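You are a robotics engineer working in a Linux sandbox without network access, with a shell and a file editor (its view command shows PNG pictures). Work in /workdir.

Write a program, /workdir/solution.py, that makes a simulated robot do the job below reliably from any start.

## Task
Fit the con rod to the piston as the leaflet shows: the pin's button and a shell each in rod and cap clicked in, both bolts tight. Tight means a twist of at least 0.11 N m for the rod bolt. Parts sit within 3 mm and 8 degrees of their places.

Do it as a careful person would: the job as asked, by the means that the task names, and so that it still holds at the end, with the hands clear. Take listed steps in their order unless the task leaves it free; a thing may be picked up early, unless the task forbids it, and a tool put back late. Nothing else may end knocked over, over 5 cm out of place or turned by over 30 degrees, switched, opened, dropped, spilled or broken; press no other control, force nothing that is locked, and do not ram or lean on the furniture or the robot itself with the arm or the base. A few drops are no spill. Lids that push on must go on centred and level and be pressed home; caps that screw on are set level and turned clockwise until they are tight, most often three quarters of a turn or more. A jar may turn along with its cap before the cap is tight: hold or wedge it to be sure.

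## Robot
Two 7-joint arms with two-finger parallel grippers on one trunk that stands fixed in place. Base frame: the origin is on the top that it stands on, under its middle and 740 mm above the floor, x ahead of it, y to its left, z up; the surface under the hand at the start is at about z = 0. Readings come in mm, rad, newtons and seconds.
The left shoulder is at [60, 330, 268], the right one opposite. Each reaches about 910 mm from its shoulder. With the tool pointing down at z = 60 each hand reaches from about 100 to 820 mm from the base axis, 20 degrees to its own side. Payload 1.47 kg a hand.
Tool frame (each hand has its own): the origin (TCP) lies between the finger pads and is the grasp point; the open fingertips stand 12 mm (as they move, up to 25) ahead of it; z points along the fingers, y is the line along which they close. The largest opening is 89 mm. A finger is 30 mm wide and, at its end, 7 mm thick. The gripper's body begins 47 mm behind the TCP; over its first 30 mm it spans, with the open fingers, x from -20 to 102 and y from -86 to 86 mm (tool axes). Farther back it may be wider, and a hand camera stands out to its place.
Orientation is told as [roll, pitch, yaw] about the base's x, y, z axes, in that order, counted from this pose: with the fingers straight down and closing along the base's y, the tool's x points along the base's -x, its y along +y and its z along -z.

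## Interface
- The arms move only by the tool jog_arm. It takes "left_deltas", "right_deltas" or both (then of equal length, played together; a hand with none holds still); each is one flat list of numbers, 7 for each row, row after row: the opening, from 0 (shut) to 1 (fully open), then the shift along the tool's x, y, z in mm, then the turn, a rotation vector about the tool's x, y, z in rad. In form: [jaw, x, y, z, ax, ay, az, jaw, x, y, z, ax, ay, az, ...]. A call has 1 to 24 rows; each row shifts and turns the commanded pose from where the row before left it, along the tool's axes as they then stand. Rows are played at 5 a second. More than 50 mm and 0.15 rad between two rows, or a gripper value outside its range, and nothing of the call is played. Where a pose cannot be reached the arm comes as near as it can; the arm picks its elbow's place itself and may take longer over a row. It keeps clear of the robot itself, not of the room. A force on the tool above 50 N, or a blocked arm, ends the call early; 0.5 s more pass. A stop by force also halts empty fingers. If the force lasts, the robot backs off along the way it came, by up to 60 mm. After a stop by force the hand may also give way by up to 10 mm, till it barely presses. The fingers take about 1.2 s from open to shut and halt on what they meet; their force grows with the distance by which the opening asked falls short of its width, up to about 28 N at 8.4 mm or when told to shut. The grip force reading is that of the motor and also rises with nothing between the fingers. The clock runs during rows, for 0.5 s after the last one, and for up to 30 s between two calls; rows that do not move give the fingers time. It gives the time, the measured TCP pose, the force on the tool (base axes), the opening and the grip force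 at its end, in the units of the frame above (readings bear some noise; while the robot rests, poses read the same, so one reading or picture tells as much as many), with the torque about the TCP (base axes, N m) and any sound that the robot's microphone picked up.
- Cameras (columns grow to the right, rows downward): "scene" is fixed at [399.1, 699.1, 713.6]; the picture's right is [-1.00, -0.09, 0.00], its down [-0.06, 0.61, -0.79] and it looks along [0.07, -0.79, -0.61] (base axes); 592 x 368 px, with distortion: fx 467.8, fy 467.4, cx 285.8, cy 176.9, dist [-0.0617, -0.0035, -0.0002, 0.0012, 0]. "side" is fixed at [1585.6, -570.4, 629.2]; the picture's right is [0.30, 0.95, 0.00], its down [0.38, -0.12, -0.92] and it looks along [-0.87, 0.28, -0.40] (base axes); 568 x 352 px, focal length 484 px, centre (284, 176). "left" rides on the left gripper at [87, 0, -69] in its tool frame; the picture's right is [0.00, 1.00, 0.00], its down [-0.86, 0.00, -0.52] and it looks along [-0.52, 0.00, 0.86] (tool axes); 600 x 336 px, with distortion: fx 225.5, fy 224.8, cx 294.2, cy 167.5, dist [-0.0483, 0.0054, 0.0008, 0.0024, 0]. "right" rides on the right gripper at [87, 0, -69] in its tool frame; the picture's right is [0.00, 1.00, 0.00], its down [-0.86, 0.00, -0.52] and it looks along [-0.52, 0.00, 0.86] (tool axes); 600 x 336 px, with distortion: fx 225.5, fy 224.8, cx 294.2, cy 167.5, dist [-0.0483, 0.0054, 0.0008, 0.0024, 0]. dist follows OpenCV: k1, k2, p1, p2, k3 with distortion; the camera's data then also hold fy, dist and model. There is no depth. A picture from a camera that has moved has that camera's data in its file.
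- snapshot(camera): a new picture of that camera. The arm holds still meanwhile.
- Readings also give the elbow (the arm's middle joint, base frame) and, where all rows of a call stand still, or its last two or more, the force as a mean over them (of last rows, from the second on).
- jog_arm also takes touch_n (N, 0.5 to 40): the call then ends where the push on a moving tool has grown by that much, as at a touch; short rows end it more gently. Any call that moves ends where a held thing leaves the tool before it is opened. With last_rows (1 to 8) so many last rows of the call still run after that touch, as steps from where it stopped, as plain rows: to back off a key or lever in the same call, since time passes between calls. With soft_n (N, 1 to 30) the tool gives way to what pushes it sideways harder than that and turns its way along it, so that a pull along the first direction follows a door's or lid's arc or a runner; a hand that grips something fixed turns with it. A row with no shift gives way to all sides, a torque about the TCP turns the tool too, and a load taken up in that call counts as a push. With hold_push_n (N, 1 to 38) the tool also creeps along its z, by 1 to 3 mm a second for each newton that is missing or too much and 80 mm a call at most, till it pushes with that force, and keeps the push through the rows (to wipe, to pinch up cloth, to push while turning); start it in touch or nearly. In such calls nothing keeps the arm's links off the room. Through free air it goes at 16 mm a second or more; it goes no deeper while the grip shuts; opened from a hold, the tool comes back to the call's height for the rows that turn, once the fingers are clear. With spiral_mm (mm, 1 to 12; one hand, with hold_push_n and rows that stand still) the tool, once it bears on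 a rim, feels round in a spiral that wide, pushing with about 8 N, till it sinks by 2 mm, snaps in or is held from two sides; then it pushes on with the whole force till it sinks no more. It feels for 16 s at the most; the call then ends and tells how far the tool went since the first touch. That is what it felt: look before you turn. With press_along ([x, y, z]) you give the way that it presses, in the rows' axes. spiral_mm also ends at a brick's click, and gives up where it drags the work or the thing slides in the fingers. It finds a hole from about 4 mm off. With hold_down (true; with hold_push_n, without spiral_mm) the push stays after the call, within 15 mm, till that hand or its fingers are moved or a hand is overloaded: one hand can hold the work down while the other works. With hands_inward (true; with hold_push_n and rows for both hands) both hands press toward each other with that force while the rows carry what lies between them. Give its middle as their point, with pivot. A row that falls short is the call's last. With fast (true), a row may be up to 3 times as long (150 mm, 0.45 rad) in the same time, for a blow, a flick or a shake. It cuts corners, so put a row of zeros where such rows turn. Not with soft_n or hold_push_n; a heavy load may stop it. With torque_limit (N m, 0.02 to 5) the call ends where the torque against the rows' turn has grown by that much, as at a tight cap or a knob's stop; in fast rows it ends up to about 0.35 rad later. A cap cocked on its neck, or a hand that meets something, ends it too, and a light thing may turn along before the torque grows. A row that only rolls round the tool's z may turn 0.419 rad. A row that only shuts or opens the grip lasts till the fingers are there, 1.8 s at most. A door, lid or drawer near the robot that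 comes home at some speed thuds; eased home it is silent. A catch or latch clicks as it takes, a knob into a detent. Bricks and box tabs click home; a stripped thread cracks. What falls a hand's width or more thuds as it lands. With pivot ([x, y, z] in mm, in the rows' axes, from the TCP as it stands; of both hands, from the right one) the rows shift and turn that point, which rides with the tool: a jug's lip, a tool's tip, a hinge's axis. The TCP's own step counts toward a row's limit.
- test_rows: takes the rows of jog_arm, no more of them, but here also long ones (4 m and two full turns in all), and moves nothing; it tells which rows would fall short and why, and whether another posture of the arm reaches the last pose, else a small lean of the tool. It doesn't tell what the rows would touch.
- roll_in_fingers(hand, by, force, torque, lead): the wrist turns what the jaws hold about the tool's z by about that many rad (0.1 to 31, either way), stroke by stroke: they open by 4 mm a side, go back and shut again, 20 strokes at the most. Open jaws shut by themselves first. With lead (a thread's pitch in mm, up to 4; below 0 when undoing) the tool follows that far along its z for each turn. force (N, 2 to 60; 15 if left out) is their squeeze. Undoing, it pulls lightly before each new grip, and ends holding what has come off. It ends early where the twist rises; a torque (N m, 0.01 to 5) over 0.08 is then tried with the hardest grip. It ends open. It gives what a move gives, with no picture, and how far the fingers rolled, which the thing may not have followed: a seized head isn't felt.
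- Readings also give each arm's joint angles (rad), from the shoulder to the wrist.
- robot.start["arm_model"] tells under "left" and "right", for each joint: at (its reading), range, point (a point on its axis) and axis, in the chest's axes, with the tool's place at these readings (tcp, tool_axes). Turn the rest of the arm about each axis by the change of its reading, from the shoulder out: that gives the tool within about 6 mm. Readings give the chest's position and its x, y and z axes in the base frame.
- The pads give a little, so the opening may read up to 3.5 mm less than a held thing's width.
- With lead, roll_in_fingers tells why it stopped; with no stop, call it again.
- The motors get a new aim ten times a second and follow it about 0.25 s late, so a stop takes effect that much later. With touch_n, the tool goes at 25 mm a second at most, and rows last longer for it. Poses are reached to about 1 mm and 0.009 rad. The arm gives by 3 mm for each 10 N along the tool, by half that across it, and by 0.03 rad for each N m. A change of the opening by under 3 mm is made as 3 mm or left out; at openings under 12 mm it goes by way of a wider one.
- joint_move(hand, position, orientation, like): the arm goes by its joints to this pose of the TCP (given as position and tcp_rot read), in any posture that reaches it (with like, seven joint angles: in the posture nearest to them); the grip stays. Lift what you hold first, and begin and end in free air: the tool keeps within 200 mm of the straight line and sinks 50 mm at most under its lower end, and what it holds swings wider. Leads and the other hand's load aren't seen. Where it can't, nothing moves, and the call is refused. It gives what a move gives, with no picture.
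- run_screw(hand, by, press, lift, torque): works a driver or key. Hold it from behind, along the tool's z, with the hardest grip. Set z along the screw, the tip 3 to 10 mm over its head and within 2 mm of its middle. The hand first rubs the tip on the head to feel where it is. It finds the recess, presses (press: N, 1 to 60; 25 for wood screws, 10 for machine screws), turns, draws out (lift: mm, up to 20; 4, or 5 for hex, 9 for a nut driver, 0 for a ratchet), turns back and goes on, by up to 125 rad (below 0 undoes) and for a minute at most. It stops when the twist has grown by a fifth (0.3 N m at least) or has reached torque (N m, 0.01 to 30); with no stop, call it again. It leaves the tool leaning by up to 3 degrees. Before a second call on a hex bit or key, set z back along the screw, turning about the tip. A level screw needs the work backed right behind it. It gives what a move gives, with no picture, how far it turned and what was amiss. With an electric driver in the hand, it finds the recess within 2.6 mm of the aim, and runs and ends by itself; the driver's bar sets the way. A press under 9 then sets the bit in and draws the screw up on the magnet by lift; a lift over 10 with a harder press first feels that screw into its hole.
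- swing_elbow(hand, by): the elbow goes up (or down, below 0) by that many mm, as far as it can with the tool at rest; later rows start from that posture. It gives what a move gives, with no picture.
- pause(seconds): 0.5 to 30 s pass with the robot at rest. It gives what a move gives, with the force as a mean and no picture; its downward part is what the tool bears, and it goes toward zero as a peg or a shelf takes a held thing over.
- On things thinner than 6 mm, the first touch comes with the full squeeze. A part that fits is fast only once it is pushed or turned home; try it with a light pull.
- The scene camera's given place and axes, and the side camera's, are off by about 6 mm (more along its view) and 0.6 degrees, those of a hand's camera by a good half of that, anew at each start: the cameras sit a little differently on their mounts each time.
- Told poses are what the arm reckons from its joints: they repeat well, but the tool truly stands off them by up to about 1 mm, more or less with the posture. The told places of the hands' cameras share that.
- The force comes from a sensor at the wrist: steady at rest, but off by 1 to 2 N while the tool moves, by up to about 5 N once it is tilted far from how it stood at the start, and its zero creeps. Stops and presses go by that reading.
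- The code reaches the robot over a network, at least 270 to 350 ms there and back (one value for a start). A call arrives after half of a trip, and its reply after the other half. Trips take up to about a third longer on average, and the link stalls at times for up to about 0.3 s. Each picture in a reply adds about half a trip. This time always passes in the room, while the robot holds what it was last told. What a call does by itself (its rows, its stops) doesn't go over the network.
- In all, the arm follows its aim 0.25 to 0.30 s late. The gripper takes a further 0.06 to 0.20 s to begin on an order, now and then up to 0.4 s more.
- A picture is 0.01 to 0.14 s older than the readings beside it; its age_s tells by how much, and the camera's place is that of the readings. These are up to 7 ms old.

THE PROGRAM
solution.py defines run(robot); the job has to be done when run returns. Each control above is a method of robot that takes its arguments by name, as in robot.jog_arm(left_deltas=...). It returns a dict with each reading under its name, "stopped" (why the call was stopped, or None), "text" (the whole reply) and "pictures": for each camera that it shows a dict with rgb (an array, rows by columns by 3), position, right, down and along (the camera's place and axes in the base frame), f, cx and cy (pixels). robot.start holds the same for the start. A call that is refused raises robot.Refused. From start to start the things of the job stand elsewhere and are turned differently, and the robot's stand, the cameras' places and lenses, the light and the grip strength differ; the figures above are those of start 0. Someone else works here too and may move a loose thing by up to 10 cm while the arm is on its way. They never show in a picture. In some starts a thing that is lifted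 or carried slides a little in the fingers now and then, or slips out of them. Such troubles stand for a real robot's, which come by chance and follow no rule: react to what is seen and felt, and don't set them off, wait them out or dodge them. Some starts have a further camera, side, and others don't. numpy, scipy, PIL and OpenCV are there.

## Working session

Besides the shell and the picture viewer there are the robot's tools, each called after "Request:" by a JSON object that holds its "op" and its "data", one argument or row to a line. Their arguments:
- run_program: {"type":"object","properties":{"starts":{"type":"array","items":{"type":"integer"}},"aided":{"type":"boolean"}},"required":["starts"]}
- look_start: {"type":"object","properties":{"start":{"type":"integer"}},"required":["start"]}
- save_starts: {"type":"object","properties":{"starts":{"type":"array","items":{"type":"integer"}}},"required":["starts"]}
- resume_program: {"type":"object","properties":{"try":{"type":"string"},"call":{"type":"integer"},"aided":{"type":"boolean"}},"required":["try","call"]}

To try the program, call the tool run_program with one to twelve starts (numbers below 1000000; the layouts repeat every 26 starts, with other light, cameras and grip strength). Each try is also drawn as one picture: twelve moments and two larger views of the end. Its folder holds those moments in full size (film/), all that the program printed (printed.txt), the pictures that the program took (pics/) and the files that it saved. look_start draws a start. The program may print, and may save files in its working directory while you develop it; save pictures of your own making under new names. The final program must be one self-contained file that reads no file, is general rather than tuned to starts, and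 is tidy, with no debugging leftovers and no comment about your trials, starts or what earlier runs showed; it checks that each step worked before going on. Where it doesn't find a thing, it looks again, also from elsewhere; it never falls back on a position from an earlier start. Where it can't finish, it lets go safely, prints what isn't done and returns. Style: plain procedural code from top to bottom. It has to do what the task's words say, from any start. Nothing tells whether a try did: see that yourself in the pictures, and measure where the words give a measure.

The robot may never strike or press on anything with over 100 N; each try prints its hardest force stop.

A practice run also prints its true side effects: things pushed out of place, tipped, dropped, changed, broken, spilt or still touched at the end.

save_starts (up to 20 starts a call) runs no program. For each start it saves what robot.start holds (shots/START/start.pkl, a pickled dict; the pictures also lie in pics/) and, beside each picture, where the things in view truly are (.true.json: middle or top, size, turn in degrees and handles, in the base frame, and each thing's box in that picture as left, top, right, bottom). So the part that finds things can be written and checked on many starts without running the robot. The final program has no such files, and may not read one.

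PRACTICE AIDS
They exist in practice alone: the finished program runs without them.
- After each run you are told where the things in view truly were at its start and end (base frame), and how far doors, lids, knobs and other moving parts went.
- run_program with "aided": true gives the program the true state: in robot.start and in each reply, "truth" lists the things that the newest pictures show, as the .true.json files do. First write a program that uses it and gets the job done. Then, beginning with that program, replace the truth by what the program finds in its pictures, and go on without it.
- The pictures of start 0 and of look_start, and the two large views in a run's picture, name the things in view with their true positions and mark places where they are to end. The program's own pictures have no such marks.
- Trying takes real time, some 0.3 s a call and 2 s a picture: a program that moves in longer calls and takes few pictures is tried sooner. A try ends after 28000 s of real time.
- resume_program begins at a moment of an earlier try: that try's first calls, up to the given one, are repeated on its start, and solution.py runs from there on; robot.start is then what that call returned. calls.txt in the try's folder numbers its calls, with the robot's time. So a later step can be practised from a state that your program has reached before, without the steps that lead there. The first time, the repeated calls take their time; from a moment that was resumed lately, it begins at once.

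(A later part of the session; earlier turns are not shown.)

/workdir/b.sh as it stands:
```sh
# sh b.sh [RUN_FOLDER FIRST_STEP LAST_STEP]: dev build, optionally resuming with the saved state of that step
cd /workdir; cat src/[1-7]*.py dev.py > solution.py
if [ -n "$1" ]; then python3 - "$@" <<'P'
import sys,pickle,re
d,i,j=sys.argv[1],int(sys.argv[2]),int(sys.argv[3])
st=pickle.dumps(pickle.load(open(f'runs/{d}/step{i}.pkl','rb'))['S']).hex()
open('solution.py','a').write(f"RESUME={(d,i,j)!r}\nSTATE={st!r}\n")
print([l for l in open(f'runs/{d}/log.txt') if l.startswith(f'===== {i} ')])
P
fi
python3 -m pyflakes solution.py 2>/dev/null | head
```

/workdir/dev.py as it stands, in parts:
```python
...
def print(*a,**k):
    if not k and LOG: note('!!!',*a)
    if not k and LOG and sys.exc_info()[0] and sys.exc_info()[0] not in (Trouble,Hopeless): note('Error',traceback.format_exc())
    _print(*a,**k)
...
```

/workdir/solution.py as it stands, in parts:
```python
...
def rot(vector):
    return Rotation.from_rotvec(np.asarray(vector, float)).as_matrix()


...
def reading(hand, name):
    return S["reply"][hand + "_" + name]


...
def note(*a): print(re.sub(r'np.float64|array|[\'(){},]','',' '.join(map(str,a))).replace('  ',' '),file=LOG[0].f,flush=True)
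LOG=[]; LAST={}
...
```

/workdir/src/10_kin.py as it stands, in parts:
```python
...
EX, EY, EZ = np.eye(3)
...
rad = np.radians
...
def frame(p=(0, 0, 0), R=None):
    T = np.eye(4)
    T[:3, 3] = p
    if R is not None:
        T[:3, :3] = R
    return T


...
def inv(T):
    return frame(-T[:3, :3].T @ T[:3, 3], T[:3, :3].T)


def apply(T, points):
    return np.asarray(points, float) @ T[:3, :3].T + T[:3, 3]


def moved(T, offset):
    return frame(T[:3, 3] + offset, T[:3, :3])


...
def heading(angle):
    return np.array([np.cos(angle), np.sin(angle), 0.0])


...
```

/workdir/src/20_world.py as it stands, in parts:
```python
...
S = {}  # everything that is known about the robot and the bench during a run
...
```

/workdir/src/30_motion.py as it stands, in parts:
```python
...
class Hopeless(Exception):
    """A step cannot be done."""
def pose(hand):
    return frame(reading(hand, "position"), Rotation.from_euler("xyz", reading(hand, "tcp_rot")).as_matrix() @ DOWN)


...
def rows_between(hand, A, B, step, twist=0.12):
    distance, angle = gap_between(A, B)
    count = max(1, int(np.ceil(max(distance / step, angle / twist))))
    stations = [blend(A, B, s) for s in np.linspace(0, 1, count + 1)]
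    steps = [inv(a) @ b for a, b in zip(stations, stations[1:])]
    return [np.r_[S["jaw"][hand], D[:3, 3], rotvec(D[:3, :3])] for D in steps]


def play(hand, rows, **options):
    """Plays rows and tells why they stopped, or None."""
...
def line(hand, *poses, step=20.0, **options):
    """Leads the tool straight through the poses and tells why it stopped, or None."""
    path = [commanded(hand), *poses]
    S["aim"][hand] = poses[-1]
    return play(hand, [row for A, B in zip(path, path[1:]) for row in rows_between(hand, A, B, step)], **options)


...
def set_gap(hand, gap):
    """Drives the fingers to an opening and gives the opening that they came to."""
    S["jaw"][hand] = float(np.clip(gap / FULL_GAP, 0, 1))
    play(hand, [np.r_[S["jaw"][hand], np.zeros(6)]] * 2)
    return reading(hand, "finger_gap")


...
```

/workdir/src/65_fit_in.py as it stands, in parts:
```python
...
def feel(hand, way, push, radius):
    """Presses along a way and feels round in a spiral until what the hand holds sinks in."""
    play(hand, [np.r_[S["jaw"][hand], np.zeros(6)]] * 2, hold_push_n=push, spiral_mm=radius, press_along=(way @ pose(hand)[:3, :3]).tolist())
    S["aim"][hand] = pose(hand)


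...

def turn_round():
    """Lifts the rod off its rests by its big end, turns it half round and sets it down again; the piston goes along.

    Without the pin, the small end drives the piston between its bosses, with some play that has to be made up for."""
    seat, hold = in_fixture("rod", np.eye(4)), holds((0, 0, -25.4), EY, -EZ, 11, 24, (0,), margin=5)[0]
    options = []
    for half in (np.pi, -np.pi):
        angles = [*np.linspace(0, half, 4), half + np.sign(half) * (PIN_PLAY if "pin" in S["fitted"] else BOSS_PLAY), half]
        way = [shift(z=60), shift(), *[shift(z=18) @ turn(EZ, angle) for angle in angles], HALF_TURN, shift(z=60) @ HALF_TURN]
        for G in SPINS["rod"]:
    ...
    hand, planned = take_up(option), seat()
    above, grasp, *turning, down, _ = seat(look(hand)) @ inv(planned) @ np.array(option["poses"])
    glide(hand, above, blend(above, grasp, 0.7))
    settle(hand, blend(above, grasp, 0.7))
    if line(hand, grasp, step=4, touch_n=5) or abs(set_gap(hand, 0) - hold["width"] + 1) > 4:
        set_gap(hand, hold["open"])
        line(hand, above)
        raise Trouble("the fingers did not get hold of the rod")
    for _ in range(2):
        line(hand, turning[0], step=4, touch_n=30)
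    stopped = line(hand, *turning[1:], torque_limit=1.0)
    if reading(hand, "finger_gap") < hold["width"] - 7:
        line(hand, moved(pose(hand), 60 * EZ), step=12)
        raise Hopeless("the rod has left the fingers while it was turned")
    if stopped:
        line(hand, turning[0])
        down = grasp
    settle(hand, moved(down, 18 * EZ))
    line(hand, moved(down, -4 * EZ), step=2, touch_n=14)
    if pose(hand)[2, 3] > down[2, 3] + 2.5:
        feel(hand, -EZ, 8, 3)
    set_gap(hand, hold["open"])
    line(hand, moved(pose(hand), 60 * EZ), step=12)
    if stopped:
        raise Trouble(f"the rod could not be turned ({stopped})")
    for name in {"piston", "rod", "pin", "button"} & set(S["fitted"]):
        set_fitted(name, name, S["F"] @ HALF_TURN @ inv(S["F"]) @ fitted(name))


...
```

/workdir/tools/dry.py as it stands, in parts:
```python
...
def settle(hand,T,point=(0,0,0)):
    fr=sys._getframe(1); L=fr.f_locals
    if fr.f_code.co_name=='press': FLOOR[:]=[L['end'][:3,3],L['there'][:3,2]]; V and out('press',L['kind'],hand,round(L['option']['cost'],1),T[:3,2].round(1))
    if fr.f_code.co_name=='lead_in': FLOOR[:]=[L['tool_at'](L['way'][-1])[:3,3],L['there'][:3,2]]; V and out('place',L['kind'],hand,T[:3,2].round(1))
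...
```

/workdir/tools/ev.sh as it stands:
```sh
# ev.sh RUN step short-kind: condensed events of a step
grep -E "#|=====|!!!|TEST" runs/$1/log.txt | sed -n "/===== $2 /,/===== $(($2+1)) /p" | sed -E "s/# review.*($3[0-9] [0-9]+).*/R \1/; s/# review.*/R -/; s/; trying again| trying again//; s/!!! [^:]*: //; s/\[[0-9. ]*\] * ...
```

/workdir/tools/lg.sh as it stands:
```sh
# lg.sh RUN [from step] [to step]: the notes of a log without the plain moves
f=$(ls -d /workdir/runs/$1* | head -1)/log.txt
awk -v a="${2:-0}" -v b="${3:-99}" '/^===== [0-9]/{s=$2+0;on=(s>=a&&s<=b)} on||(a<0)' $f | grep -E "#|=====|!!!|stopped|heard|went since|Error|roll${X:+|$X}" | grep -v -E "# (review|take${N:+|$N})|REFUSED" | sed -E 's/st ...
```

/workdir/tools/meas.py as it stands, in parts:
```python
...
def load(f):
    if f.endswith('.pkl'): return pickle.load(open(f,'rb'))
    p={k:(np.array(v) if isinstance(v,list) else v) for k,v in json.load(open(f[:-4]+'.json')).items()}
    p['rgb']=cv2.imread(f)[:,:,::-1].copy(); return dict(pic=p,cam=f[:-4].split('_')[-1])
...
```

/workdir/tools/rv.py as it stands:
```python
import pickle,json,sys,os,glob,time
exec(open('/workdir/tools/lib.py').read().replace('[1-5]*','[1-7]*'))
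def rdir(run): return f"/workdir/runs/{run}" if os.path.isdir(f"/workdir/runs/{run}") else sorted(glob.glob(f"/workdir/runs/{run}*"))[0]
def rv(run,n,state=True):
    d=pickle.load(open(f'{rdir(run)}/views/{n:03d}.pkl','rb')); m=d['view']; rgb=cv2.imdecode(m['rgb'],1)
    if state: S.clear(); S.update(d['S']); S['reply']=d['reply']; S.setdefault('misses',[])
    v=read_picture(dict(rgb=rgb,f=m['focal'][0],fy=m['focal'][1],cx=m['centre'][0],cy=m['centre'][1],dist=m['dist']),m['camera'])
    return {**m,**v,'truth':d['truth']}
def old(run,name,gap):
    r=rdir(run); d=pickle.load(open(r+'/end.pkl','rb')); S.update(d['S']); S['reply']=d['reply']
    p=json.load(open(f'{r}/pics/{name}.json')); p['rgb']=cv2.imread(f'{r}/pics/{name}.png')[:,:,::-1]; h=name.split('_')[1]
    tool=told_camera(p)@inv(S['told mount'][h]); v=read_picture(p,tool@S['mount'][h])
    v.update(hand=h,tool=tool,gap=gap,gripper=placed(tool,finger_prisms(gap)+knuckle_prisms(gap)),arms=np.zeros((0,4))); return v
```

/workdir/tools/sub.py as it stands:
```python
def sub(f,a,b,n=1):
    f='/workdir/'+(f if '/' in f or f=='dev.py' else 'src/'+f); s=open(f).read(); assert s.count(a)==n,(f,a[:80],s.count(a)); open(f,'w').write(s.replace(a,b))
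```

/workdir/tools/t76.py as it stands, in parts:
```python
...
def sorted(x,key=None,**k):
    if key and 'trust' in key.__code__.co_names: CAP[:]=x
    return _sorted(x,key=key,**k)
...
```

```bash
cd /workdir && cat src/57_find.py
```

```text
# ----------------------------------------------------------------------------------------------
# Finding the loose parts
# ----------------------------------------------------------------------------------------------
def solid_prisms(solid):
    """An obstacle as prisms, in slices so that it still shows where it reaches behind a camera."""
    T, half, radius = solid
    levels = np.linspace(-half[2], half[2], int(half[2] / 25) + 2)
    return placed(T, [tube(*zs, radius) if radius else cuboid(*zip(-half[:2], half[:2]), zs) for zs in zip(levels, levels[1:])])


def standing(skip=()):
    """Prisms of all that stands on the bench for good, or has been fitted, and can hide a part."""
    found = [p for name in (*ROBOT, "cartons") for solid in S["obstacles"][name] for p in solid_prisms(solid)]
    return found + [p for name, (kind, T) in S["fitted"].items() if name not in skip for p in placed(T, PRISMS[kind])]


def arm_mask(view):
    mask = silhouette(view, view["gripper"])
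    depth = apply(inv(view["camera"]), view["arms"][:, :3])[:, 2]
    for ball in view["arms"][depth > view["arms"][:, 3]]:
        across = axes(ball[:3] - view["camera"][:3, 3], EY + 0.3 * EX)[:, :2]
        cv2.fillConvexPoly(mask, np.round(project(view, ball[:3] + circle(ball[3] + 4) @ across.T)).astype(np.int32), 1)
    return mask


def read_bench(view):
    """Adds to a view which pixels show free bench top, and how much each differs from the mat (0 to 1)."""
    blue, green, bright = colours(view)
    rows, columns = green.shape
    pixels = np.stack(np.meshgrid(np.arange(0, columns, 4), np.arange(0, rows, 4)), axis=2) + 1.5
    spots = apply(inv(S["F"]), sight(view, pixels, 0))[..., :2]
    bench = np.all((spots > BENCH_LOW) & (spots < BENCH_HIGH), axis=2).astype(np.uint8)
    covered = cv2.dilate(arm_mask(view) | silhouette(view, standing()), np.ones((5, 5), np.uint8))
    free = (cv2.resize(bench, None, fx=4, fy=4, interpolation=cv2.INTER_NEAREST)[:rows, :columns] > 0) & (covered == 0)
    mat = free & ~blue & (green > 0.6 * np.median(green[free])) if free.any() else free
    usual = []
    for layer in (green, bright):
        small = [cv2.resize((mat * a).astype(np.float32), None, fx=0.25, fy=0.25, interpolation=cv2.INTER_AREA) for a in (layer, 1)]
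        total, share = (cv2.GaussianBlur(a, (0, 0), 3.5) + 0.01 * cv2.GaussianBlur(a, (0, 0), 15) + 1e-5 * a.mean() for a in small)
        usual.append(cv2.resize(total / np.maximum(share, 1e-12), (columns, rows)))
    greyer = np.clip(((usual[0] - green) / np.maximum(usual[0], 0.15) - 0.25) / 0.5, 0, 1)
    lit = np.clip((np.abs(bright - usual[1]) - 0.2) / 0.5, 0, 1)
    view.update(free=free.astype(np.float32), green=green, shade=bright - usual[1], foreign=((1 - (1 - greyer) * (1 - lit)) * free * ~blue).astype(np.float32))
    return view


def find_leaflet(views):
    """The leaflet's pose, from a pale board that has the green mat before it and beside it, and how well that fits."""
    evidence = []
    for view in map(read_bench, views):
        usual = np.percentile(view["green"][view["free"] > 0], 75) if view["free"].any() else 1.0
        mat = np.clip(view["green"] / usual * 4 - 1.5, 0, 1).astype(np.float32)
        evidence.append((view, [(1 - mat) * view["free"] - 2 * mat, (2 * mat - 1) * view["free"]]))
    marks = [(x, -95 + 0.577 * z, z, 0) for x in (-200, -100, 0, 100, 200) for z in (10, 80, 160, 250)]
    marks += [(x, -108, 0, 1) for x in np.arange(-200, 201, 40)] + [(s * 222, y, 0, 1) for s in SIDES for y in (-100, -80)]
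    ahead = np.arctan2(S["F"][1, 0], S["F"][0, 0])
    T, score = best_place(evidence, marks, ahead + rad(np.arange(-50, 51, 2)))
    return fit(views, SHAPES["leaflet"], T, freedoms(T[:3, 3], np.eye(3), (5, 5, 0), (0, 0, 1.2)))[0], score


def surface_points(kind):
    """Points spread over a part's surface, in its own frame."""
    found = []
    for p in PRISMS[kind]:
        grid = np.stack(np.meshgrid(*[np.arange(a + 0.7, b, 1.5) for a, b in zip(p["a"].min(axis=0), p["a"].max(axis=0))]), axis=2).reshape(-1, 2)
        grid = grid[within(p, grid)]
        levels = np.linspace(p["low"] + 0.5, p["high"] - 0.5, int((p["high"] - p["low"]) / 1.5) + 1)
        found.append(apply(p["T"], np.c_[np.tile(grid, (len(levels), 1)), np.repeat(levels, len(grid))]))
    found = np.concatenate(found)
    return found[RANDOM.permutation(len(found))[:2500]]


POINTS = {kind: surface_points(kind) for kind in RESTS}
SIZE = {kind: norm(POINTS[kind] - MIDDLE[kind], axis=1).max() for kind in RESTS}


def stencil(view, kind, T, scale):
    """A part's outline in a view shrunk by scale, with a band round it, and the pixel of its first corner."""
    pixels = (project(view, apply(T, POINTS[kind])) + 0.5) / scale - 0.5
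    corner = np.floor(pixels.min(axis=0)).astype(int) - 4
    cells = np.round(pixels - corner).astype(int)
    inside = np.zeros(cells.max(axis=0)[::-1] + 5, np.uint8)
    inside[cells[:, 1], cells[:, 0]] = 1
    inside = cv2.morphologyEx(inside, cv2.MORPH_CLOSE, np.ones((3, 3), np.uint8))
    return inside.astype(np.float32), (cv2.dilate(inside, np.ones((7, 7), np.uint8)) - inside).astype(np.float32), corner


def cut(image, first, size):
    return sample(image, np.stack(np.meshgrid(np.arange(size[0]), np.arange(size[1])), axis=2) + first)


def guesses(view, wanted, near=None, radius=0.0):
    """Poses at which parts of the wanted kinds and rests would explain a patch that differs from the mat."""
    labels, _ = ndimage.label(ndimage.binary_closing(view["foreign"] > 0.5, iterations=2))
    found = []
    for number, box in enumerate(ndimage.find_objects(labels), 1):
        pixels = np.argwhere(labels[box] == number)[:, ::-1] + [box[1].start, box[0].start]
        spot = sight(view, pixels.mean(axis=0), 12)
        ray = spot - view["camera"][:3, 3]
        grain = (ray @ view["camera"][:3, 2]) / view["focal"][0]
        if grain > 2.6 or -ray[2] < 0.45 * norm(ray) or (near is not None and norm((spot - near)[:2]) > radius + 40):
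            continue
        scale = max(1.0, 1.5 / grain)
        shrunk = [cv2.resize(view[name], None, fx=1 / scale, fy=1 / scale, interpolation=cv2.INTER_AREA) for name in ("foreign", "free")]
        low, high = pixels.min(axis=0) / scale, pixels.max(axis=0) / scale
        for kind, rest in wanted:
            lying, period, rarity = RESTS[kind][rest]
            span = 1.3 * SIZE[kind] / grain / scale + 8
            first = np.minimum(low - span, high - 1.7 * span).astype(int)
            seen, known = (cut(image, first, np.maximum(high + span, low + 1.7 * span) - first) for image in shrunk)
            tries = []
            for angle in rad(np.arange(0, period or 1, 10 if SIZE[kind] > 28 else 15)):
                T = turn(EZ, angle) @ lying
                T = moved(T, (spot - apply(T, MIDDLE[kind])) * [1, 1, 0])
                inside, band, corner = stencil(view, kind, T, scale)
                if not 0.2 < len(pixels) / scale ** 2 / inside.sum() < (60 if rarity < 1 else 3) or np.any(np.greater(inside.shape, seen.shape)):
                    break
                hit, spill, shown = (cv2.matchTemplate(a, b, cv2.TM_CCORR) for a, b in ((seen, inside), (seen, band), (known, inside)))
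                overlap = hit / (0.7 * shown + 0.3 * inside.sum() + spill)
                row, column = np.unravel_index(overlap.argmax(), overlap.shape)
                middle = apply(T, MIDDLE[kind])
                there = sight(view, project(view, middle) + (first + [column, row] - corner) * scale, middle[2])
                tries.append({"overlap": overlap[row, column], "kind": kind, "rest": rest, "T": moved(T, there - middle)})
            found += sorted(tries, key=lambda guess: -guess["overlap"])[:1]
    return [guess for guess in found if guess["overlap"] > 0.3]


def centre(part):
    return apply(part["T"], MIDDLE[part["kind"]])


def looks(views, part):
    """How well a part covers what differs from the mat, how much of it is seen, and how red and how bright it is."""
    sums = np.zeros(5)
    for view in views:
        if framed(view, project(view, centre(part)), 0):
            scale = max(1.0, 250 / norm(centre(part) - view["camera"][:3, 3]))
            inside, band, corner = stencil(view, part["kind"], part["T"], scale)
            area = (np.stack(np.meshgrid(*[np.arange(n) for n in inside.shape[::-1]]), axis=2) + corner + 0.5) * scale - 0.5
            foreign, free, green, shade = (sample(view[name], area) for name in ("foreign", "free", "green", "shade"))
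            hit = foreign * inside
            sums += np.array([hit.sum(), (free * inside).sum(), (foreign * band).sum(), (hit * green).sum(), (hit * shade).sum()]) * scale ** 2
    hit, shown, spill, green, shade = sums
    return hit / (shown + spill + 5), shown, -green / (hit + 1), shade / (hit + 1)


def judge(views, part):
    """The part fitted to the views that show it, with a score from 0 to 1; None if they show too little of it."""
    views = [view for view in views if framed(view, project(view, centre(part)), -10)]
    if looks(views, part)[1] < 25:
        return None
    model = SHAPES[part["kind"]]
    level = fit(views, model, part["T"], freedoms(centre(part), np.eye(3), (2, 2, 0.7), (0, 0, 5)))
    leaning = fit(views, model, level[0], freedoms(centre(part), np.eye(3), (1, 1, 1.5), (5, 5, 3)))
    T, quality = leaning if leaning[1] > level[1] + 0.05 else level
    return {**part, "T": T, "score": quality * likeness(views, {**part, "T": T})}


def identify(views, part):
    """Like judge, but unless the part fits very well as it is, it is tried in all the ways that it can lie."""
    kind, best = part["kind"], judge(views, part)
    if not best or best["score"] > 0.45:
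        return best
    ahead, target = (best["T"] @ inv(RESTS[kind][part["rest"]][0]))[:3, 0], project(views[-1], apply(best["T"], POINTS[kind])).mean(axis=0)
    for rest, (lying, period, rarity) in enumerate(RESTS[kind]):
        for angle in rad(np.arange(0, period or 1, 15 if SIZE[kind] < 20 else 180)) if rarity <= 1 or kind in S["dropped"] else ():
            T = turn(EZ, angle + np.arctan2(ahead[1], ahead[0])) @ lying
            middle = apply(T, POINTS[kind].mean(axis=0))
            guess = {**part, "rest": rest, "T": moved(T, sight(views[-1], target, middle[2]) - middle)}
            other = judge(views, guess) if likeness(views, guess) > best["score"] else None
            best = other if other and other["score"] > best["score"] + 0.02 else best
    return best


def floating(part):
    """Whether a pin is meant to lie in its cradle or to lean, with nothing there that could bear it."""
    propped = part["kind"] == "pin" and part["rest"] not in (1, 2)
    return propped and distances(apply(part["T"], POINTS["pin"][:300]), S["obstacles"]["holders"] + S["obstacles"]["posts"]).min() > 6


def likeness(views, part):
    if floating(part):
        return 0.0
    overlap, shown, red, shade = looks(views, part)
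    (usual_red, usual_shade), rarity = TINTS[part["kind"]], RESTS[part["kind"]][part["rest"]][2]
    tint = np.exp(-((red - usual_red) / 0.25) ** 2 - ((shade - usual_shade) / 0.7 / (1 + rarity)) ** 2)
    return overlap * tint * shown / (shown + 25) * (1 - 0.15 * rarity)


def clashing(views, a, b):
    """Whether two parts claim the same patch, on the bench or in all the views that show them."""
    if norm(centre(a) - centre(b)) > SIZE[a["kind"]] + SIZE[b["kind"]] + 40:
        return False
    points = [apply(part["T"], POINTS[part["kind"]][:400]) for part in (a, b)]

    def shared(flats):
        gaps = cdist(*[flat[:, :2] for flat in flats])
        return max(np.mean(gaps.min(axis=0) < 3), np.mean(gaps.min(axis=1) < 3))

    seen = [shared([sight(view, project(view, p), 0) for p in points]) for view in views if framed(view, project(view, centre(a)), 0)]
    return shared(points) > 0.25 or min(seen, default=0) > 0.6


def boxes(kind, T):
    return [block(T @ p["T"], (*p["a"].min(axis=0), p["low"]), (*p["a"].max(axis=0), p["high"])) for p in PRISMS[kind]]


def set_loose(parts):
    kinds = [part["kind"] for part in parts]
    S["loose"] = [{**part, "name": f"loose {part['kind']} {kinds[:number].count(part['kind'])}"} for number, part in enumerate(parts)]
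    S["obstacles"] = {name: solids for name, solids in S["obstacles"].items() if not name.startswith("loose")}
    S["obstacles"].update({part["name"]: boxes(part["kind"], part["T"]) for part in S["loose"]})


def trust(part):
    """A part's score, lessened for each miss at that place."""
    return part["score"] * 0.75 ** sum(kind == part["kind"] and norm(place - centre(part)) < 25 for kind, place in S["misses"])


def review(views, near=None, radius=0.0):
    """Brings the list of loose parts up to date with these views, near a point or all over the bench."""
    views = [read_bench(view) for view in views]
    wanted = [(kind, rest) for kind in set(S["to fit"]) for rest, (_, _, rarity) in enumerate(RESTS[kind]) if rarity < 1 or kind in S["dropped"]]
    fresh = []
    for guess in sorted((g for view in views for g in guesses(view, wanted, near, radius)), key=lambda g: -g["overlap"]):
        if not any((g["kind"], g["rest"]) == (guess["kind"], guess["rest"]) and norm(centre(g) - centre(guess)) < 6 for g in fresh):
            fresh.append(guess)
    found, kept = [], []
    for part in S["loose"]:
        close = near is not None and norm((centre(part) - near)[:2]) < radius
        found.append(close and judge(views, part) or {**part, "score": min(part["score"], 0.25)})
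    for like, guess in sorted(((likeness(views, guess), guess) for guess in fresh), key=lambda entry: -entry[0]):
        if like > 0.22 and not any(part["score"] > 0.7 * like and clashing(views, part, guess) for part in found):
            found += filter(None, [judge(views, guess)])
    for part in sorted(found, key=lambda p: -p["score"] * SIZE[p["kind"]] ** 0.35):
        same = sum(other["kind"] == part["kind"] and trust(other) >= trust(part) for other in kept)
        if part["score"] > 0.1 and same < S["to fit"].count(part["kind"]) and not any(clashing(views, part, other) for other in kept):
            kept.append(part)
    set_loose(kept)
```

```bash
cd /workdir && cat > tools/t86.py <<'E'
exec(open('/workdir/tools/rv.py').read())
for d in sorted(glob.glob('runs/0[2-9]*')):
    if not os.path.exists(d+'/log.txt') or not os.path.exists(d+'/end.pkl'): continue
    L=open(d+'/log.txt').read().split('\n'); F=pickle.load(open(d+'/end.pkl','rb'))['S'].get('F')
    if F is None or 'TEST DROP' in '\n'.join(L): continue
    pr=open(d+'/printed.txt').read(); out=[]
    for i,l in enumerate(L):
        m=re.search(r'the ([a-z ]+) has left the fingers',l)
        if m and l.startswith('!!!'):
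            j=i-2; p=re.search(r'\[([-0-9. ]+)\]',L[j]); 
            k=max(n for n in range(i) if '# take' in L[n] or '=====' in L[n]); nm=sum(bool(re.match(r'\d+ (joint|jog)',x)) for x in L[k:j+1])
            if p: out.append('%s %s %s +%d'%(m[1].split()[-1][:5],L[j].split()[1][:3],apply(inv(F),np.array(p[1].split(),float)).round().astype(int),nm))
    if out: print(d[5:],'OK' if 'is fitted' in pr else 'FAIL' if 'Stopped' in pr else '-',' | '.join(out))
E
python3 tools/t86.py | sed -E 's/ +/ /g; s/\[ /[/g'
```

```text
025_start5 - rod jog [1 -20 163] +55
025_start6 - butto fet [499 141 -1] +0 | shell jog [283 -168 29] +11
028_start1 FAIL butto joi [-293 -29 182] +2 | shell jog [350 -100 120] +2 | shell jog [351 -103 74] +22
028_start3 FAIL rod joi [-189 -82 238] +2 | shell joi [-108 55 234] +1
028_start5 FAIL rod jog [-213 -154 141] +8 | shell joi [-91 32 257] +2
028_start6 FAIL shell jog [280 -170 75] +2
031_start5 OK shell joi [-40 9 316] +1 | bolt joi [213 -95 206] +2 | bolt joi [214 -29 176] +1
031_start7 FAIL dowel jog [162 -157 72] +8
033_start15 FAIL rod jog [-149 -88 82] +36
033_start18 FAIL pin joi [15 -128 126] +2
033_start19 FAIL pin joi [437 18 144] +3
033_start21 FAIL rod joi [-286 -111 105] +1
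033_start23 FAIL rod joi [-129 68 230] +3
037_start13 OK pin joi [81 -139 120] +1 | shell jog [20 -121 96] +8
037_start19 OK cap joi [-52 110 120] +2 | bolt joi [142 201 100] +1
039_start105 OK shell joi [-147 -90 111] +1 | bolt jog [33 -91 77] +8
039_start122 OK butto joi [-83 -115 134] +1 | shell jog [276 -140 68] +17 | bolt jog [327 -44 90] +9
039_start128 OK rod joi [-136 -103 125] +1
046_start161 OK dowel joi [183 -67 128] +1 | bolt jog [170 115 80] +12
046_start164 OK bolt joi [0 -137 94] +1
046_start175 FAIL rod jog [0 70 160] +9
046_start177 OK rod jog [-250 -173 85] +9 | dowel jog [251 144 52] +3 | shell joi [-405 26 100] +1 | bolt jog [150 47 81] +9
046_start178 OK dowel joi [83 -166 109] +1
```

```bash
cd /workdir && cp -r src src_bak_046 && python3 - <<'E'
exec(open('tools/sub.py').read())
sub('65_fit_in.py','''def turn_round():
''','''def lower_rod(hand, down, foot):
    """Sets the rod down on its rests and tells whether it got there; foot is the middle of the piston's crown in the tool frame.

    A piston that hangs on the rod may land on the rim of its ring. It is then swung a little aside and tried again."""
    for aside in [np.zeros(3)] + [size * heading(angle) for size in (1.6, 3.2) for angle in rad(np.arange(0, 360, 60))]:
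        line(hand, moved(down, 18 * EZ), step=4, touch_n=30)
        settle(hand, moved(down, 18 * EZ))
        for _ in range(2):
            error = apply(down, foot) + aside - apply(pose(hand), foot)
            play(hand, [np.r_[S["jaw"][hand], 0, 0, 0, np.cross(error, EZ) @ down[:3, :3] / foot[2]]])
        play(hand, rows_between(hand, moved(down, 18 * EZ), moved(down, -4 * EZ), 2), touch_n=14)
        if pose(hand)[2, 3] > down[2, 3] + 2.5:
            feel(hand, -EZ, 8, 3)
        if pose(hand)[2, 3] < down[2, 3] + 2.5:
            return True
    return False


def turn_round():
''')
sub('65_fit_in.py','''    for _ in range(2):
        line(hand, turning[0], step=4, touch_n=30)
''','''    foot = apply(inv(pose(hand)), grasp[:3, 3] * [1, 1, 0] + 12 * EZ)
    for _ in range(2):
        line(hand, turning[0], step=4, touch_n=30)
''')
sub('65_fit_in.py','''    settle(hand, moved(down, 18 * EZ))
    line(hand, moved(down, -4 * EZ), step=2, touch_n=14)
    if pose(hand)[2, 3] > down[2, 3] + 2.5:
        feel(hand, -EZ, 8, 3)
    set_gap(hand, hold["open"])
    line(hand, moved(pose(hand), 60 * EZ), step=12)
''','''    seated = lower_rod(hand, down, foot)
    set_gap(hand, hold["open"])
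    line(hand, moved(pose(hand), 60 * EZ), step=12)
    if not seated:
        raise Hopeless("the rod does not go back onto its rests")
''')
E
sed -n 1,60p src/10_kin.py | grep -n "def " ; grep -n "def heading" -A3 src/10_kin.py; sed -n 205,224p <(grep -E "^[0-9]+ " runs/046_start167/log.txt) | cut -c1-150
```

```text
18:def unit(v):
23:def rot(vector):
27:def rotvec(R):
31:def frame(p=(0, 0, 0), R=None):
39:def shift(x=0.0, y=0.0, z=0.0):
43:def turn(axis, angle):
47:def inv(T):
51:def apply(T, points):
55:def moved(T, offset):
59:def axes(z, y):
66:def heading(angle):
67-    return np.array([np.cos(angle), np.sin(angle), 0.0])
68-
69-
205 jog_a r r: 7 [286.9 -255.4 112.6] f [0.0 -0.3 -0.1] g 0.0  
206 jog_a r r: 2 [287.0 -255.3 112.4] f [-0.1 -0.1 -0.2] g 33.9  
207 joint r [286.4 -255.2 232.2] f [0.0 -0.3 -0.1] g 33.9  dq 0.02
208 joint r [231.7 -234.9 285.0] f [0.1 0.0 0.1] g 33.9  dq 0.01
209 joint r [209.8 -249.9 301.6] f [0.0 0.1 0.2] g 33.9  dq 0.02
210 joint r [209.7 -250.7 241.9] f [0.1 0.0 0.3] g 33.9  dq 0.01
211 snapshot right
212 jog_a r r: 4 [209.3 -250.0 200.2] f [0.3 -0.1 0.3] g 33.9  
213 jog_a r r: 5 touc: 5 [209.6 -249.6 182.0] f [0.4 -0.1 0.5] g 33.9  
214 jog_a r r: 2 [209.7 -249.5 182.1] f [1.0 -0.1 0.7] g 24.1  
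215 jog_a r r: 5 touc: 30 [208.9 -249.9 196.8] f [0.2 -0.1 -10.7] g 24.1  
216 jog_a r r: 1 touc: 30 [210.0 -249.9 203.7] f [0.5 0.2 -9.1] g 24.1  
217 jog_a r r: 24 torq: 1.0 [209.2 -250.9 200.0] f [0.3 0.0 -10.6] g 24.1  
218 jog_a r r: 5 torq: 1.0 [209.3 -251.0 200.2] f [0.6 0.1 -10.3] g 24.1  
219 jog_a r r: 1 [209.6 -249.7 200.4] f [0.2 0.2 -10.6] g 24.1  
220 jog_a r r: 1 [209.4 -249.7 199.9] f [0.4 0.2 -10.7] g 24.1  
221 jog_a r r: 11 touc: 14 [209.6 -250.0 191.4] f [1.1 0.2 -7.9] g 24.1 stopped in row 8 right hand: touch 
222 jog_a r r: 2 hold: 8 spir: 3 pres: [0.0 0.0 1.0] [210.0 -251.3 191.8] f [1.6 1.4 -3.0] g 24.1 [the right tool went since the first touch: [0.0 -1.
223 jog_a r r: 2 [209.7 -251.1 192.3] f [0.6 0.1 0.5] g 33.6  
224 jog_a r r: 6 [209.5 -250.8 250.4] f [0.7 -0.1 0.0] g 33.6  
```

```bash
cd /workdir && sh b.sh 046_start167 4 5 && cat >> solution.py <<'E'
_lr=lower_rod
def lower_rod(hand,down,foot):
    global play
    _p=play
    def play(h,rows,**k):
        r=_p(h,rows,**k); note('   # foot',(apply(pose(h),foot)-apply(down,foot)).round(1),'tcp',(pose(h)-down)[:3,3].round(1),'tq',reading(h,'ft_torque')); return r
    for off in ((0,0,0),(2.5,0,0),(-2.5,0,0),(0,2.5,0),(0,-2.5,0),(0,0,0)):
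        d2=frame(down[:3,3],rot(np.cross(off,EZ)/170)@down[:3,:3]); n=LOG[0].n
        r=_lr(hand,d2,foot); note('   # RESULT',off,r,LOG[0].n-n)
    play=_p
    return r
E
```

```text
['===== 4 setting the piston as it stood call 205 374s\n']
```

Request:
{"op": "resume_program", "data": {
  "try": "046_start167",
  "call": 205,
  "aided": true
}}

```text
start 167: the program ran to its end; ended at 576 s after 64 calls; force stops 0; side effects: none; picture: runs/047_start167/film.png
truly, at the start (base frame, mm): con rod middle [163.0, -22.0, 12.0], turned 177.0 degrees; gudgeon pin middle [130.0, -429.0, 26.0], turned -90.0 degrees; rod cap middle [316.0, -219.0, 17.0], turned 109.0 degrees; ring dowel middle [27.0, -530.0, 8.0], turned -118.0 degrees; ring dowel middle [191.0, -606.0, 8.0], turned -100.0 degrees; pin button middle [286.0, -645.0, 10.0], turned 150.0 degrees; copper bearing shell middle [297.0, 17.0, 13.0], turned 23.0 degrees; bright bearing shell middle [219.0, 105.0, 13.0], turned -79.0 degrees; rod bolt middle [321.0, -406.0, 6.0], turned 91.0 degrees; rod bolt middle [410.0, -397.0, 6.0], turned 71.0 degrees; leaflet middle [532.0, -86.0, 133.0], turned -110.0 degrees
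truly, at the end (base frame, mm): con rod middle [210.0, -250.0, 115.0], turned -90.0 degrees; gudgeon pin middle [210.0, -250.0, 53.0], turned 90.0 degrees; rod cap middle [316.0, -219.0, 17.0], turned 109.0 degrees; ring dowel middle [27.0, -530.0, 8.0], turned -118.0 degrees; ring dowel middle [191.0, -606.0, 8.0], turned -100.0 degrees; pin button middle [178.0, -251.0, 54.0], turned 90.0 degrees; copper bearing shell middle [297.0, 17.0, 13.0], turned 23.0 degrees; bright bearing shell middle [219.0, 105.0, 13.0], turned -79.0 degrees; rod bolt middle [321.0, -406.0, 6.0], turned 91.0 degrees; rod bolt middle [410.0, -397.0, 6.0], turned 71.0 degrees; slipper piston middle [210.0, -250.0, 45.0], turned -90.0 degrees; leaflet middle [532.0, -86.0, 133.0], turned -110.0 degrees
```

```bash
cd /workdir && grep -E "foot|RESULT|touc: 14|spir" runs/047_start167/log.txt | sed -E 's/ +/ /g; s/jog_a r r: //; s/stopped in//; s/right hand://' | cut -c1-130
```

```text
 # foot [ 0.6 -1. 18.3] tcp [ 0.3 -0.5 18.4] tq [0.01 0.04 0.01]
 # foot [-0.1 0.2 17.8] tcp [-0.4 0.7 17.9] tq [0.0 0.02 0.02]
 # foot [ 0.2 -1. 17.6] tcp [-0.1 -0.5 17.7] tq [-0.05 0.02 0.01]
 # foot [-0.4 0.8 18.3] tcp [-0.2 -0.3 18.3] tq [-0.03 0.01 0.01]
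 # foot [-0.4 0.4 18.2] tcp [-0.2 -0.3 18.2] tq [-0.04 0.05 0.0]
20 11 touc: 14 [210.8 -250.5 191.8] f [1.2 -0.1 -6.2] g 24.1  row 9  touch 
 # foot [1. 0.1 9.5] tcp [ 1.2 -0.6 9.5] tq [0.03 0.05 0.02]
21 2 hold: 8 spir: 3 pres: [-0.0 0.0 1.0] [210.0 -249.7 183.7] f [0.4 -0.1 -5.4] g 24.1  row 2  it sank and bears again or is held
 # foot [-0.1 -2.6 1.4] tcp [0.4 0.2 1.4] tq [0.03 0.05 -0.01]
 # RESULT 0 0 0 True 7
 # foot [ 2.6 -0.7 16.4] tcp [-0.1 -0.2 16.4] tq [-0.02 0.11 -0.01]
 # foot [ 3.3 -0.2 18.1] tcp [ 0.9 0.3 18.1] tq [-0.02 0.12 0.0]
 # foot [ 1.9 -0.6 18.3] tcp [-0.5 -0.1 18.3] tq [-0.02 0.08 0.02]
 # foot [ 2.5 1. 17.9] tcp [-0.7 -0.2 17.9] tq [-0.03 0.07 0.01]
 # foot [ 2.9 -0.7 18.5] tcp [-0.8 -0.2 18.5] tq [-0.01 0.12 0.0]
27 11 touc: 14 [209.0 -250.1 192.3] f [0.0 -0.8 -6.0] g 24.1  row 9  touch 
 # foot [ 1.8 -1.2 10. ] tcp [-0.6 -0.2 10. ] tq [-0.09 0.14 0.01]
28 2 hold: 8 spir: 3 pres: [0.0 -0.01 1.0] [209.8 -250.1 183.5] f [0.2 -0.1 -5.2] g 24.1  row 2  it sank and bears again or is hel
 # foot [2.9 1.4 1.2] tcp [ 0.2 -0.2 1.2] tq [-0.01 0.08 -0.01]
 # RESULT 2.5 0 0 True 7
 # foot [-2.3 -0.6 17.6] tcp [ 0.3 -0.1 17.6] tq [-0.01 0.03 -0.01]
 # foot [-3.1 0.7 18.3] tcp [-0.5 0.8 18.3] tq [-0.01 0.03 0.0]
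 # foot [-2.9 -0.8 17.7] tcp [-0.2 -0.3 17.7] tq [-0.02 0.03 0.01]
 # foot [-0.6 1.9 17.1] tcp [ 0.8 0.2 17.1] tq [-0.01 0.05 0.0]
 # foot [-3.1 -1.5 17.9] tcp [ 1. -0.5 17.9] tq [0.02 0.0 0.01]
34 11 touc: 14 [210.7 -250.4 192.9] f [1.7 0.0 -5.4] g 24.1  row 9  touch 
 # foot [-1.5 -1. 10.6] tcp [ 1.1 -0.5 10.6] tq [-0.01 -0.03 0.01]
35 2 hold: 8 spir: 3 pres: [0.0 0.02 1.0] [206.6 -251.2 194.2] f [2.4 0.0 -6.0] g 24.1  row 2  it sank and bears again or is held 
 # foot [-4.7 -3. 11.9] tcp [-3. -1.3 11.9] tq [0.07 -0.01 -0.02]
 # foot [-2.4 -0.5 17.1] tcp [ 0.2 -0.2 17.1] tq [-0.04 0.08 0.02]
 # foot [-2.8 -0.4 18.4] tcp [-0.1 -0.3 18.4] tq [-0.01 0.05 0.0]
 # foot [-2.8 -0.4 18.3] tcp [-0.1 -0.3 18.3] tq [-0.01 0.02 0.0]
 # foot [-0.9 0.9 17.4] tcp [-0.1 0.3 17.4] tq [-0.03 0.08 0.01]
 # foot [-0.9 0.9 17.6] tcp [-0.1 0.3 17.6] tq [0.0 0.08 0.0]
41 11 touc: 14 [210.6 -249.7 182.9] f [0.4 -0.4 2.1] g 24.1 
 # foot [0.7 0.8 0.6] tcp [1. 0.2 0.6] tq [-0.16 0.1 0.02]
 # RESULT -2.5 0 0 True 13
 # foot [-0.9 1.9 14.7] tcp [-0.1 0.3 14.7] tq [0.01 0.05 0.01]
 # foot [-1.2 1.8 17.4] tcp [-0.4 0.2 17.4] tq [-0.02 0.07 0.01]
 # foot [-1.4 1. 17.5] tcp [-0.6 -0.6 17.5] tq [-0.04 0.1 0.02]
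 # foot [ 0.1 1.6 17.4] tcp [-0.2 -0.3 17.4] tq [0.05 0.08 0.01]
 # foot [ 0.8 3.5 17.2] tcp [-0.4 -0.3 17.2] tq [-0.02 0.11 0.01]
47 11 touc: 14 [209.8 -250.3 192.4] f [0.0 -0.8 -6.8] g 24.1  row 9  touch 
 # foot [ 0.2 2.5 10.1] tcp [ 0.2 -0.4 10.1] tq [-0.12 0.09 0.02]
48 2 hold: 8 spir: 3 pres: [-0.02 0.0 1.0] [210.3 -250.6 184.1] f [0.6 -0.2 -5.5] g 24.1  row 2  it sank and bears again or is hel
 # foot [0.4 4.3 1.8] tcp [ 0.7 -0.7 1.8] tq [-0.08 0.14 0.01]
 # RESULT 0 2.5 0 True 7
 # foot [-0.4 -1.1 16.7] tcp [-0.4 0.5 16.7] tq [0.02 0.09 0.0]
 # foot [ 0.1 -2. 18.5] tcp [-0.1 -0.4 18.5] tq [0.01 0.13 0.0]
 # foot [ 0.2 -1.8 17.8] tcp [ 0.4 -0.2 17.8] tq [0.04 0.12 -0.01]
 # foot [ 0.6 -3.1 17.4] tcp [ 0.3 -0.1 17.4] tq [0.01 0.12 0.0]
 # foot [-0.9 -3. 18.3] tcp [ 0.3 -0. 18.3] tq [0.07 0.15 0.01]
54 11 touc: 14 [210.3 -248.9 193.0] f [0.6 1.6 -5.0] g 24.1  row 9  touch 
 # foot [-0.5 -0.6 10.7] tcp [ 0.7 1. 10.7] tq [0.15 0.13 0.02]
55 2 hold: 8 spir: 3 pres: [0.01 0.01 1.0] [209.9 -248.6 184.1] f [0.7 0.6 -6.2] g 24.1  row 2  it sank and bears again or is held
 # foot [ 0.3 -7.8 2. ] tcp [0.3 1.3 1.8] tq [0.02 0.11 -0.01]
 # RESULT 0 -2.5 0 True 7
 # foot [ 0.6 -0.2 16.9] tcp [-0.1 -0.1 17. ] tq [-0.09 0.09 0.01]
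 # foot [ 1.1 -0. 17.6] tcp [ 0.4 0.1 17.7] tq [-0.08 0.12 0.0]
 # foot [ 1.6 0.1 18. ] tcp [ 0.6 0.2 18.1] tq [-0.07 0.1 0.0]
 # foot [-1.1 0.1 18.6] tcp [ 0.3 -0.1 18.6] tq [-0.05 0.1 0.01]
 # foot [ 0.1 0.5 18.2] tcp [ 0.1 -0.1 18.2] tq [-0.1 0.14 0.01]
61 11 touc: 14 [210.4 -250.2 193.0] f [0.3 -0.4 -4.9] g 24.1  row 9  touch 
 # foot [ 0.6 -1.6 10.7] tcp [ 0.8 -0.3 10.7] tq [-0.09 0.13 0.0]
62 2 hold: 8 spir: 3 pres: [0.01 0.0 1.0] [209.7 -250.1 184.7] f [0.6 -0.1 -5.2] g 24.1  row 2  it sank and bears again or is held
 # foot [2.1 3.3 2.4] tcp [ 0.1 -0.2 2.4] tq [-0.06 0.11 0.0]
 # RESULT 0 0 0 True 7
```

```bash
cd /workdir && cp src_bak_046/65_fit_in.py src/ && python3 - <<'E'
exec(open('tools/sub.py').read())
sub('65_fit_in.py','''def turn_round():
''','''def lower_rod(hand, down):
    """Sets the rod down on its rests, and tells whether it got there.

    A piston that hangs on it may land on the rim of its ring; it is then lifted again and swung a little aside."""
    for attempt in range(12):
        aim = frame(down[:3, 3], rot(0.004 * min(attempt, 4) * heading(2.4 * attempt)) @ down[:3, :3])
        line(hand, moved(aim, 18 * EZ), step=4, touch_n=30)
        settle(hand, moved(aim, 18 * EZ))
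        line(hand, moved(aim, -4 * EZ), step=2, touch_n=14)
        if pose(hand)[2, 3] > down[2, 3] + 2.5:
            feel(hand, -EZ, 8, 3)
        if pose(hand)[2, 3] < down[2, 3] + 2.5:
            return True
    return False


def turn_round():
''')
sub('65_fit_in.py','''    settle(hand, moved(down, 18 * EZ))
    line(hand, moved(down, -4 * EZ), step=2, touch_n=14)
    if pose(hand)[2, 3] > down[2, 3] + 2.5:
        feel(hand, -EZ, 8, 3)
    set_gap(hand, hold["open"])
    line(hand, moved(pose(hand), 60 * EZ), step=12)
''','''    seated = lower_rod(hand, down)
    set_gap(hand, hold["open"])
    line(hand, moved(pose(hand), 60 * EZ), step=12)
    if not seated:
        raise Hopeless("the rod does not go back onto its rests")
''')
E
grep -n -B8 -A6 "over 50\|above 50\|force on the tool" runs/046_start179/log.txt | cut -c1-190 | head -50; echo; sh tools/lg.sh 046_start174 0 0 | cut -c1-170; sh tools/ev.sh 046_start179 2 pin
```

```text
487-  # insert bright shell [0. 0. 2.6] 29s
488-391 jog_a l l: 2 [105.4 686.5 94.3] f [0.1 0.0 0.3] g 0.0 [head pan tilt: [0.62 1.08]] 
489-392 joint l [105.9 685.9 108.6] f [0.1 0.0 0.6] g 0.0 [head pan tilt: [0.62 1.08]] dq 0.01
490-393 snapshot left
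491-394 jog_a l l: 5 touc: 12 [106.4 688.0 54.0] f [0.4 -0.4 0.6] g 0.0 [head pan tilt: [0.62 1.08]] 
492-395 jog_a l l: 1 [105.5 687.2 53.9] f [0.1 -0.3 0.5] g 0.0 [head pan tilt: [0.62 1.08]] 
493-396 jog_a l l: 1 [105.6 687.4 52.8] f [0.2 -0.3 0.7] g 0.0 [head pan tilt: [0.62 1.08]] 
494-397 jog_a l l: 3 touc: 30 [105.7 687.5 47.7] f [0.0 -0.2 0.8] g 0.0 [head pan tilt: [0.62 1.08]] 
495:398 jog_a l l: 23 touc: 30 [105.7 689.9 41.6] f [0.0 -1.2 2.0] g 0.0 stopped in row 9 left hand: the force on the tool passed its limit at 50 N the readings are from after the stop; the 
496-399 jog_a l l: 8 [105.9 686.1 107.7] f [-0.1 0.0 0.2] g 0.0 [head pan tilt: [0.62 1.08]] 
497-  # press bright shell -0.4 36s
498-===== 9 the cap on the rod call 399 726s
499-400 joint l [114.2 688.0 118.8] f [-0.2 -0.2 0.4] g 0.0 [head pan tilt: [0.62 1.08]] dq 0.03
500-401 joint l [122.9 690.3 130.1] f [0.0 -0.3 0.5] g 0.0 [head pan tilt: [0.62 1.08]] dq 0.01
501-402 joint l [129.9 691.6 141.2] f [0.0 -0.2 0.5] g 0.0 [head pan tilt: [0.62 1.08]] dq 0.03

===== 0 the rod in the piston call 45 183s
 # identify rod 0 0.39 [ 690 -271 12.] [ 0 -0 0.2] TRUE [-0.8 -1.1 -0.1] tilt 90/90 [0.63 0.63 0.63 0.63] 
 # identify rod 0 0.33 [ 690 -271 12.] [0.1 0.1 0.4] TRUE [-0.9 -1.2 -0.5] tilt 90/90 [0.27 0.31 0.12 0.13] 
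 # examine rod [-0.3 -0.1 -0.1 0.1 0.2 -0.1] TRUE [-0.1 0.8 0.3] tilt 90/90 [0.68] 
 # fetch right 3.0 [ 0.7 0.7 -0.12] 30s
 # examine rod [-0 -0 -0 0 -0.2 0.1] TRUE [ 2 0.3 -5.4] tilt 19/0 [0.1 0.16 0.15 0.16] 
 # refresh [-0.19 0.16 0.17] [0.55 0.55] 
76 r r: 17 touc: 6 [441.2 -265.3 146.9] f [1.2 0.4 -3.9] g 26.8 row 7 touch 
 # examine rod [ 0 0 0 0.1 -0.2 0.1] TRUE [ 1.7 0.8 -5 ] tilt 20/0 [0.08 0.14 0.15 0.17] 
 # refresh [-0.92 0.7 0.17] [0.52 0.52] 
83 r r: 17 touc: 6 [440.5 -264.8 146.2] f [1.4 0.3 -4.0] g 26.8 row 7 touch 
 # examine rod [0.2 0.1 0.1 0 0.2 0.1] TRUE [ 1.7 0.3 -6 ] tilt 22/0 [0.1 0.16 0.17 0.17] 
 # refresh [-0.28 0.14 0.31] [0.53 0.53] 
91 r r: 17 touc: 6 [442.0 -264.9 144.9] f [1.2 0.3 -4.0] g 26.8 row 8 touch 
 # examine rod [ 0 0 0 0.1 -0.1 -0.1] TRUE [ 2 -0.6 -4.9] tilt 114/90 [0.12 0.16 0.18 0.16] 
109 r r: 5 touc: 4 [671.4 -231.1 37.2] f [-0.2 0.2 -4.6] g 26.8 row 4 touch 
 # put_down 31s
!!! the rod in the piston: the rod did not go into its seat; trying again
 # identify rod 0 0.37 [ 672 -231 12.] [ 0 -0 -0.1] TRUE [-0.7 -0.8 0.2] tilt 90/90 [0.39 0.46 0.16 0.17] 
 # identify rod 0 0.29 [ 672 -231 13.] [0.1 0.2 0.8] TRUE [-0.8 -1 -0.6] tilt 90/90 [0.31 0.37 0.13 0.13] 
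 # examine rod [ 0.4 0.3 0.3 0.1 -0 -0.2] TRUE [ 0.6 -1.3 0.5] tilt 90/90 [0.58] 
 # fetch right 2.7 [ 0.61 0.61 -0.5 ] 20s
 # examine rod [-0.1 0.1 -0.1 -0.1 -0.2 -0 ] TRUE [-0.2 -0.7 -0.6] tilt 0/0 [0.54 0.54 0.54 0.54] 
 # refresh [0.44 0.26 0.36] [0.61 0.61] 
135 r r: 17 touc: 6 [440.4 -267.5 115.5] f [0.6 -0.4 -4.1] g 26.5 row 17 touch 
 # insert rod [0 0 0.2] 39s
 # refresh [0.24 0.15 0.22] [0.72 0.72] 
151 r r: 11 touc: 4 [452.9 -254.5 198.7] f [-0.4 -0.1 0.1] g 0.0 row 8 touch 
 # press rod 0.4 53s
===== 2 the pin call 117 355s; R pin0 26; I 0 0.27 [129 171 25.] T [1 0 0.6] tilt 90/90 ; I 0 0.24 [129 171 26.] T [ 0.9 0.2 -0 ] tilt 90/90 ;the fingers did not get hold of the pin; R pin0 26; R pin0 36; I 0 0.36 [127 170 26.] T [0 0.3 0.4] tilt 90/90 ; I 0 0.35 [127 170 26.] T [ 0.2 0.3 -0 ] tilt 90/90 ; E; # take pin left [1] 3.0 20s; # fetch left 2.0 [-0.42 0 -0.91] 31s; E; E; # insert pin ; E; # press pin 1.1 77s;===== 3 the pins button call 173 452s;
```

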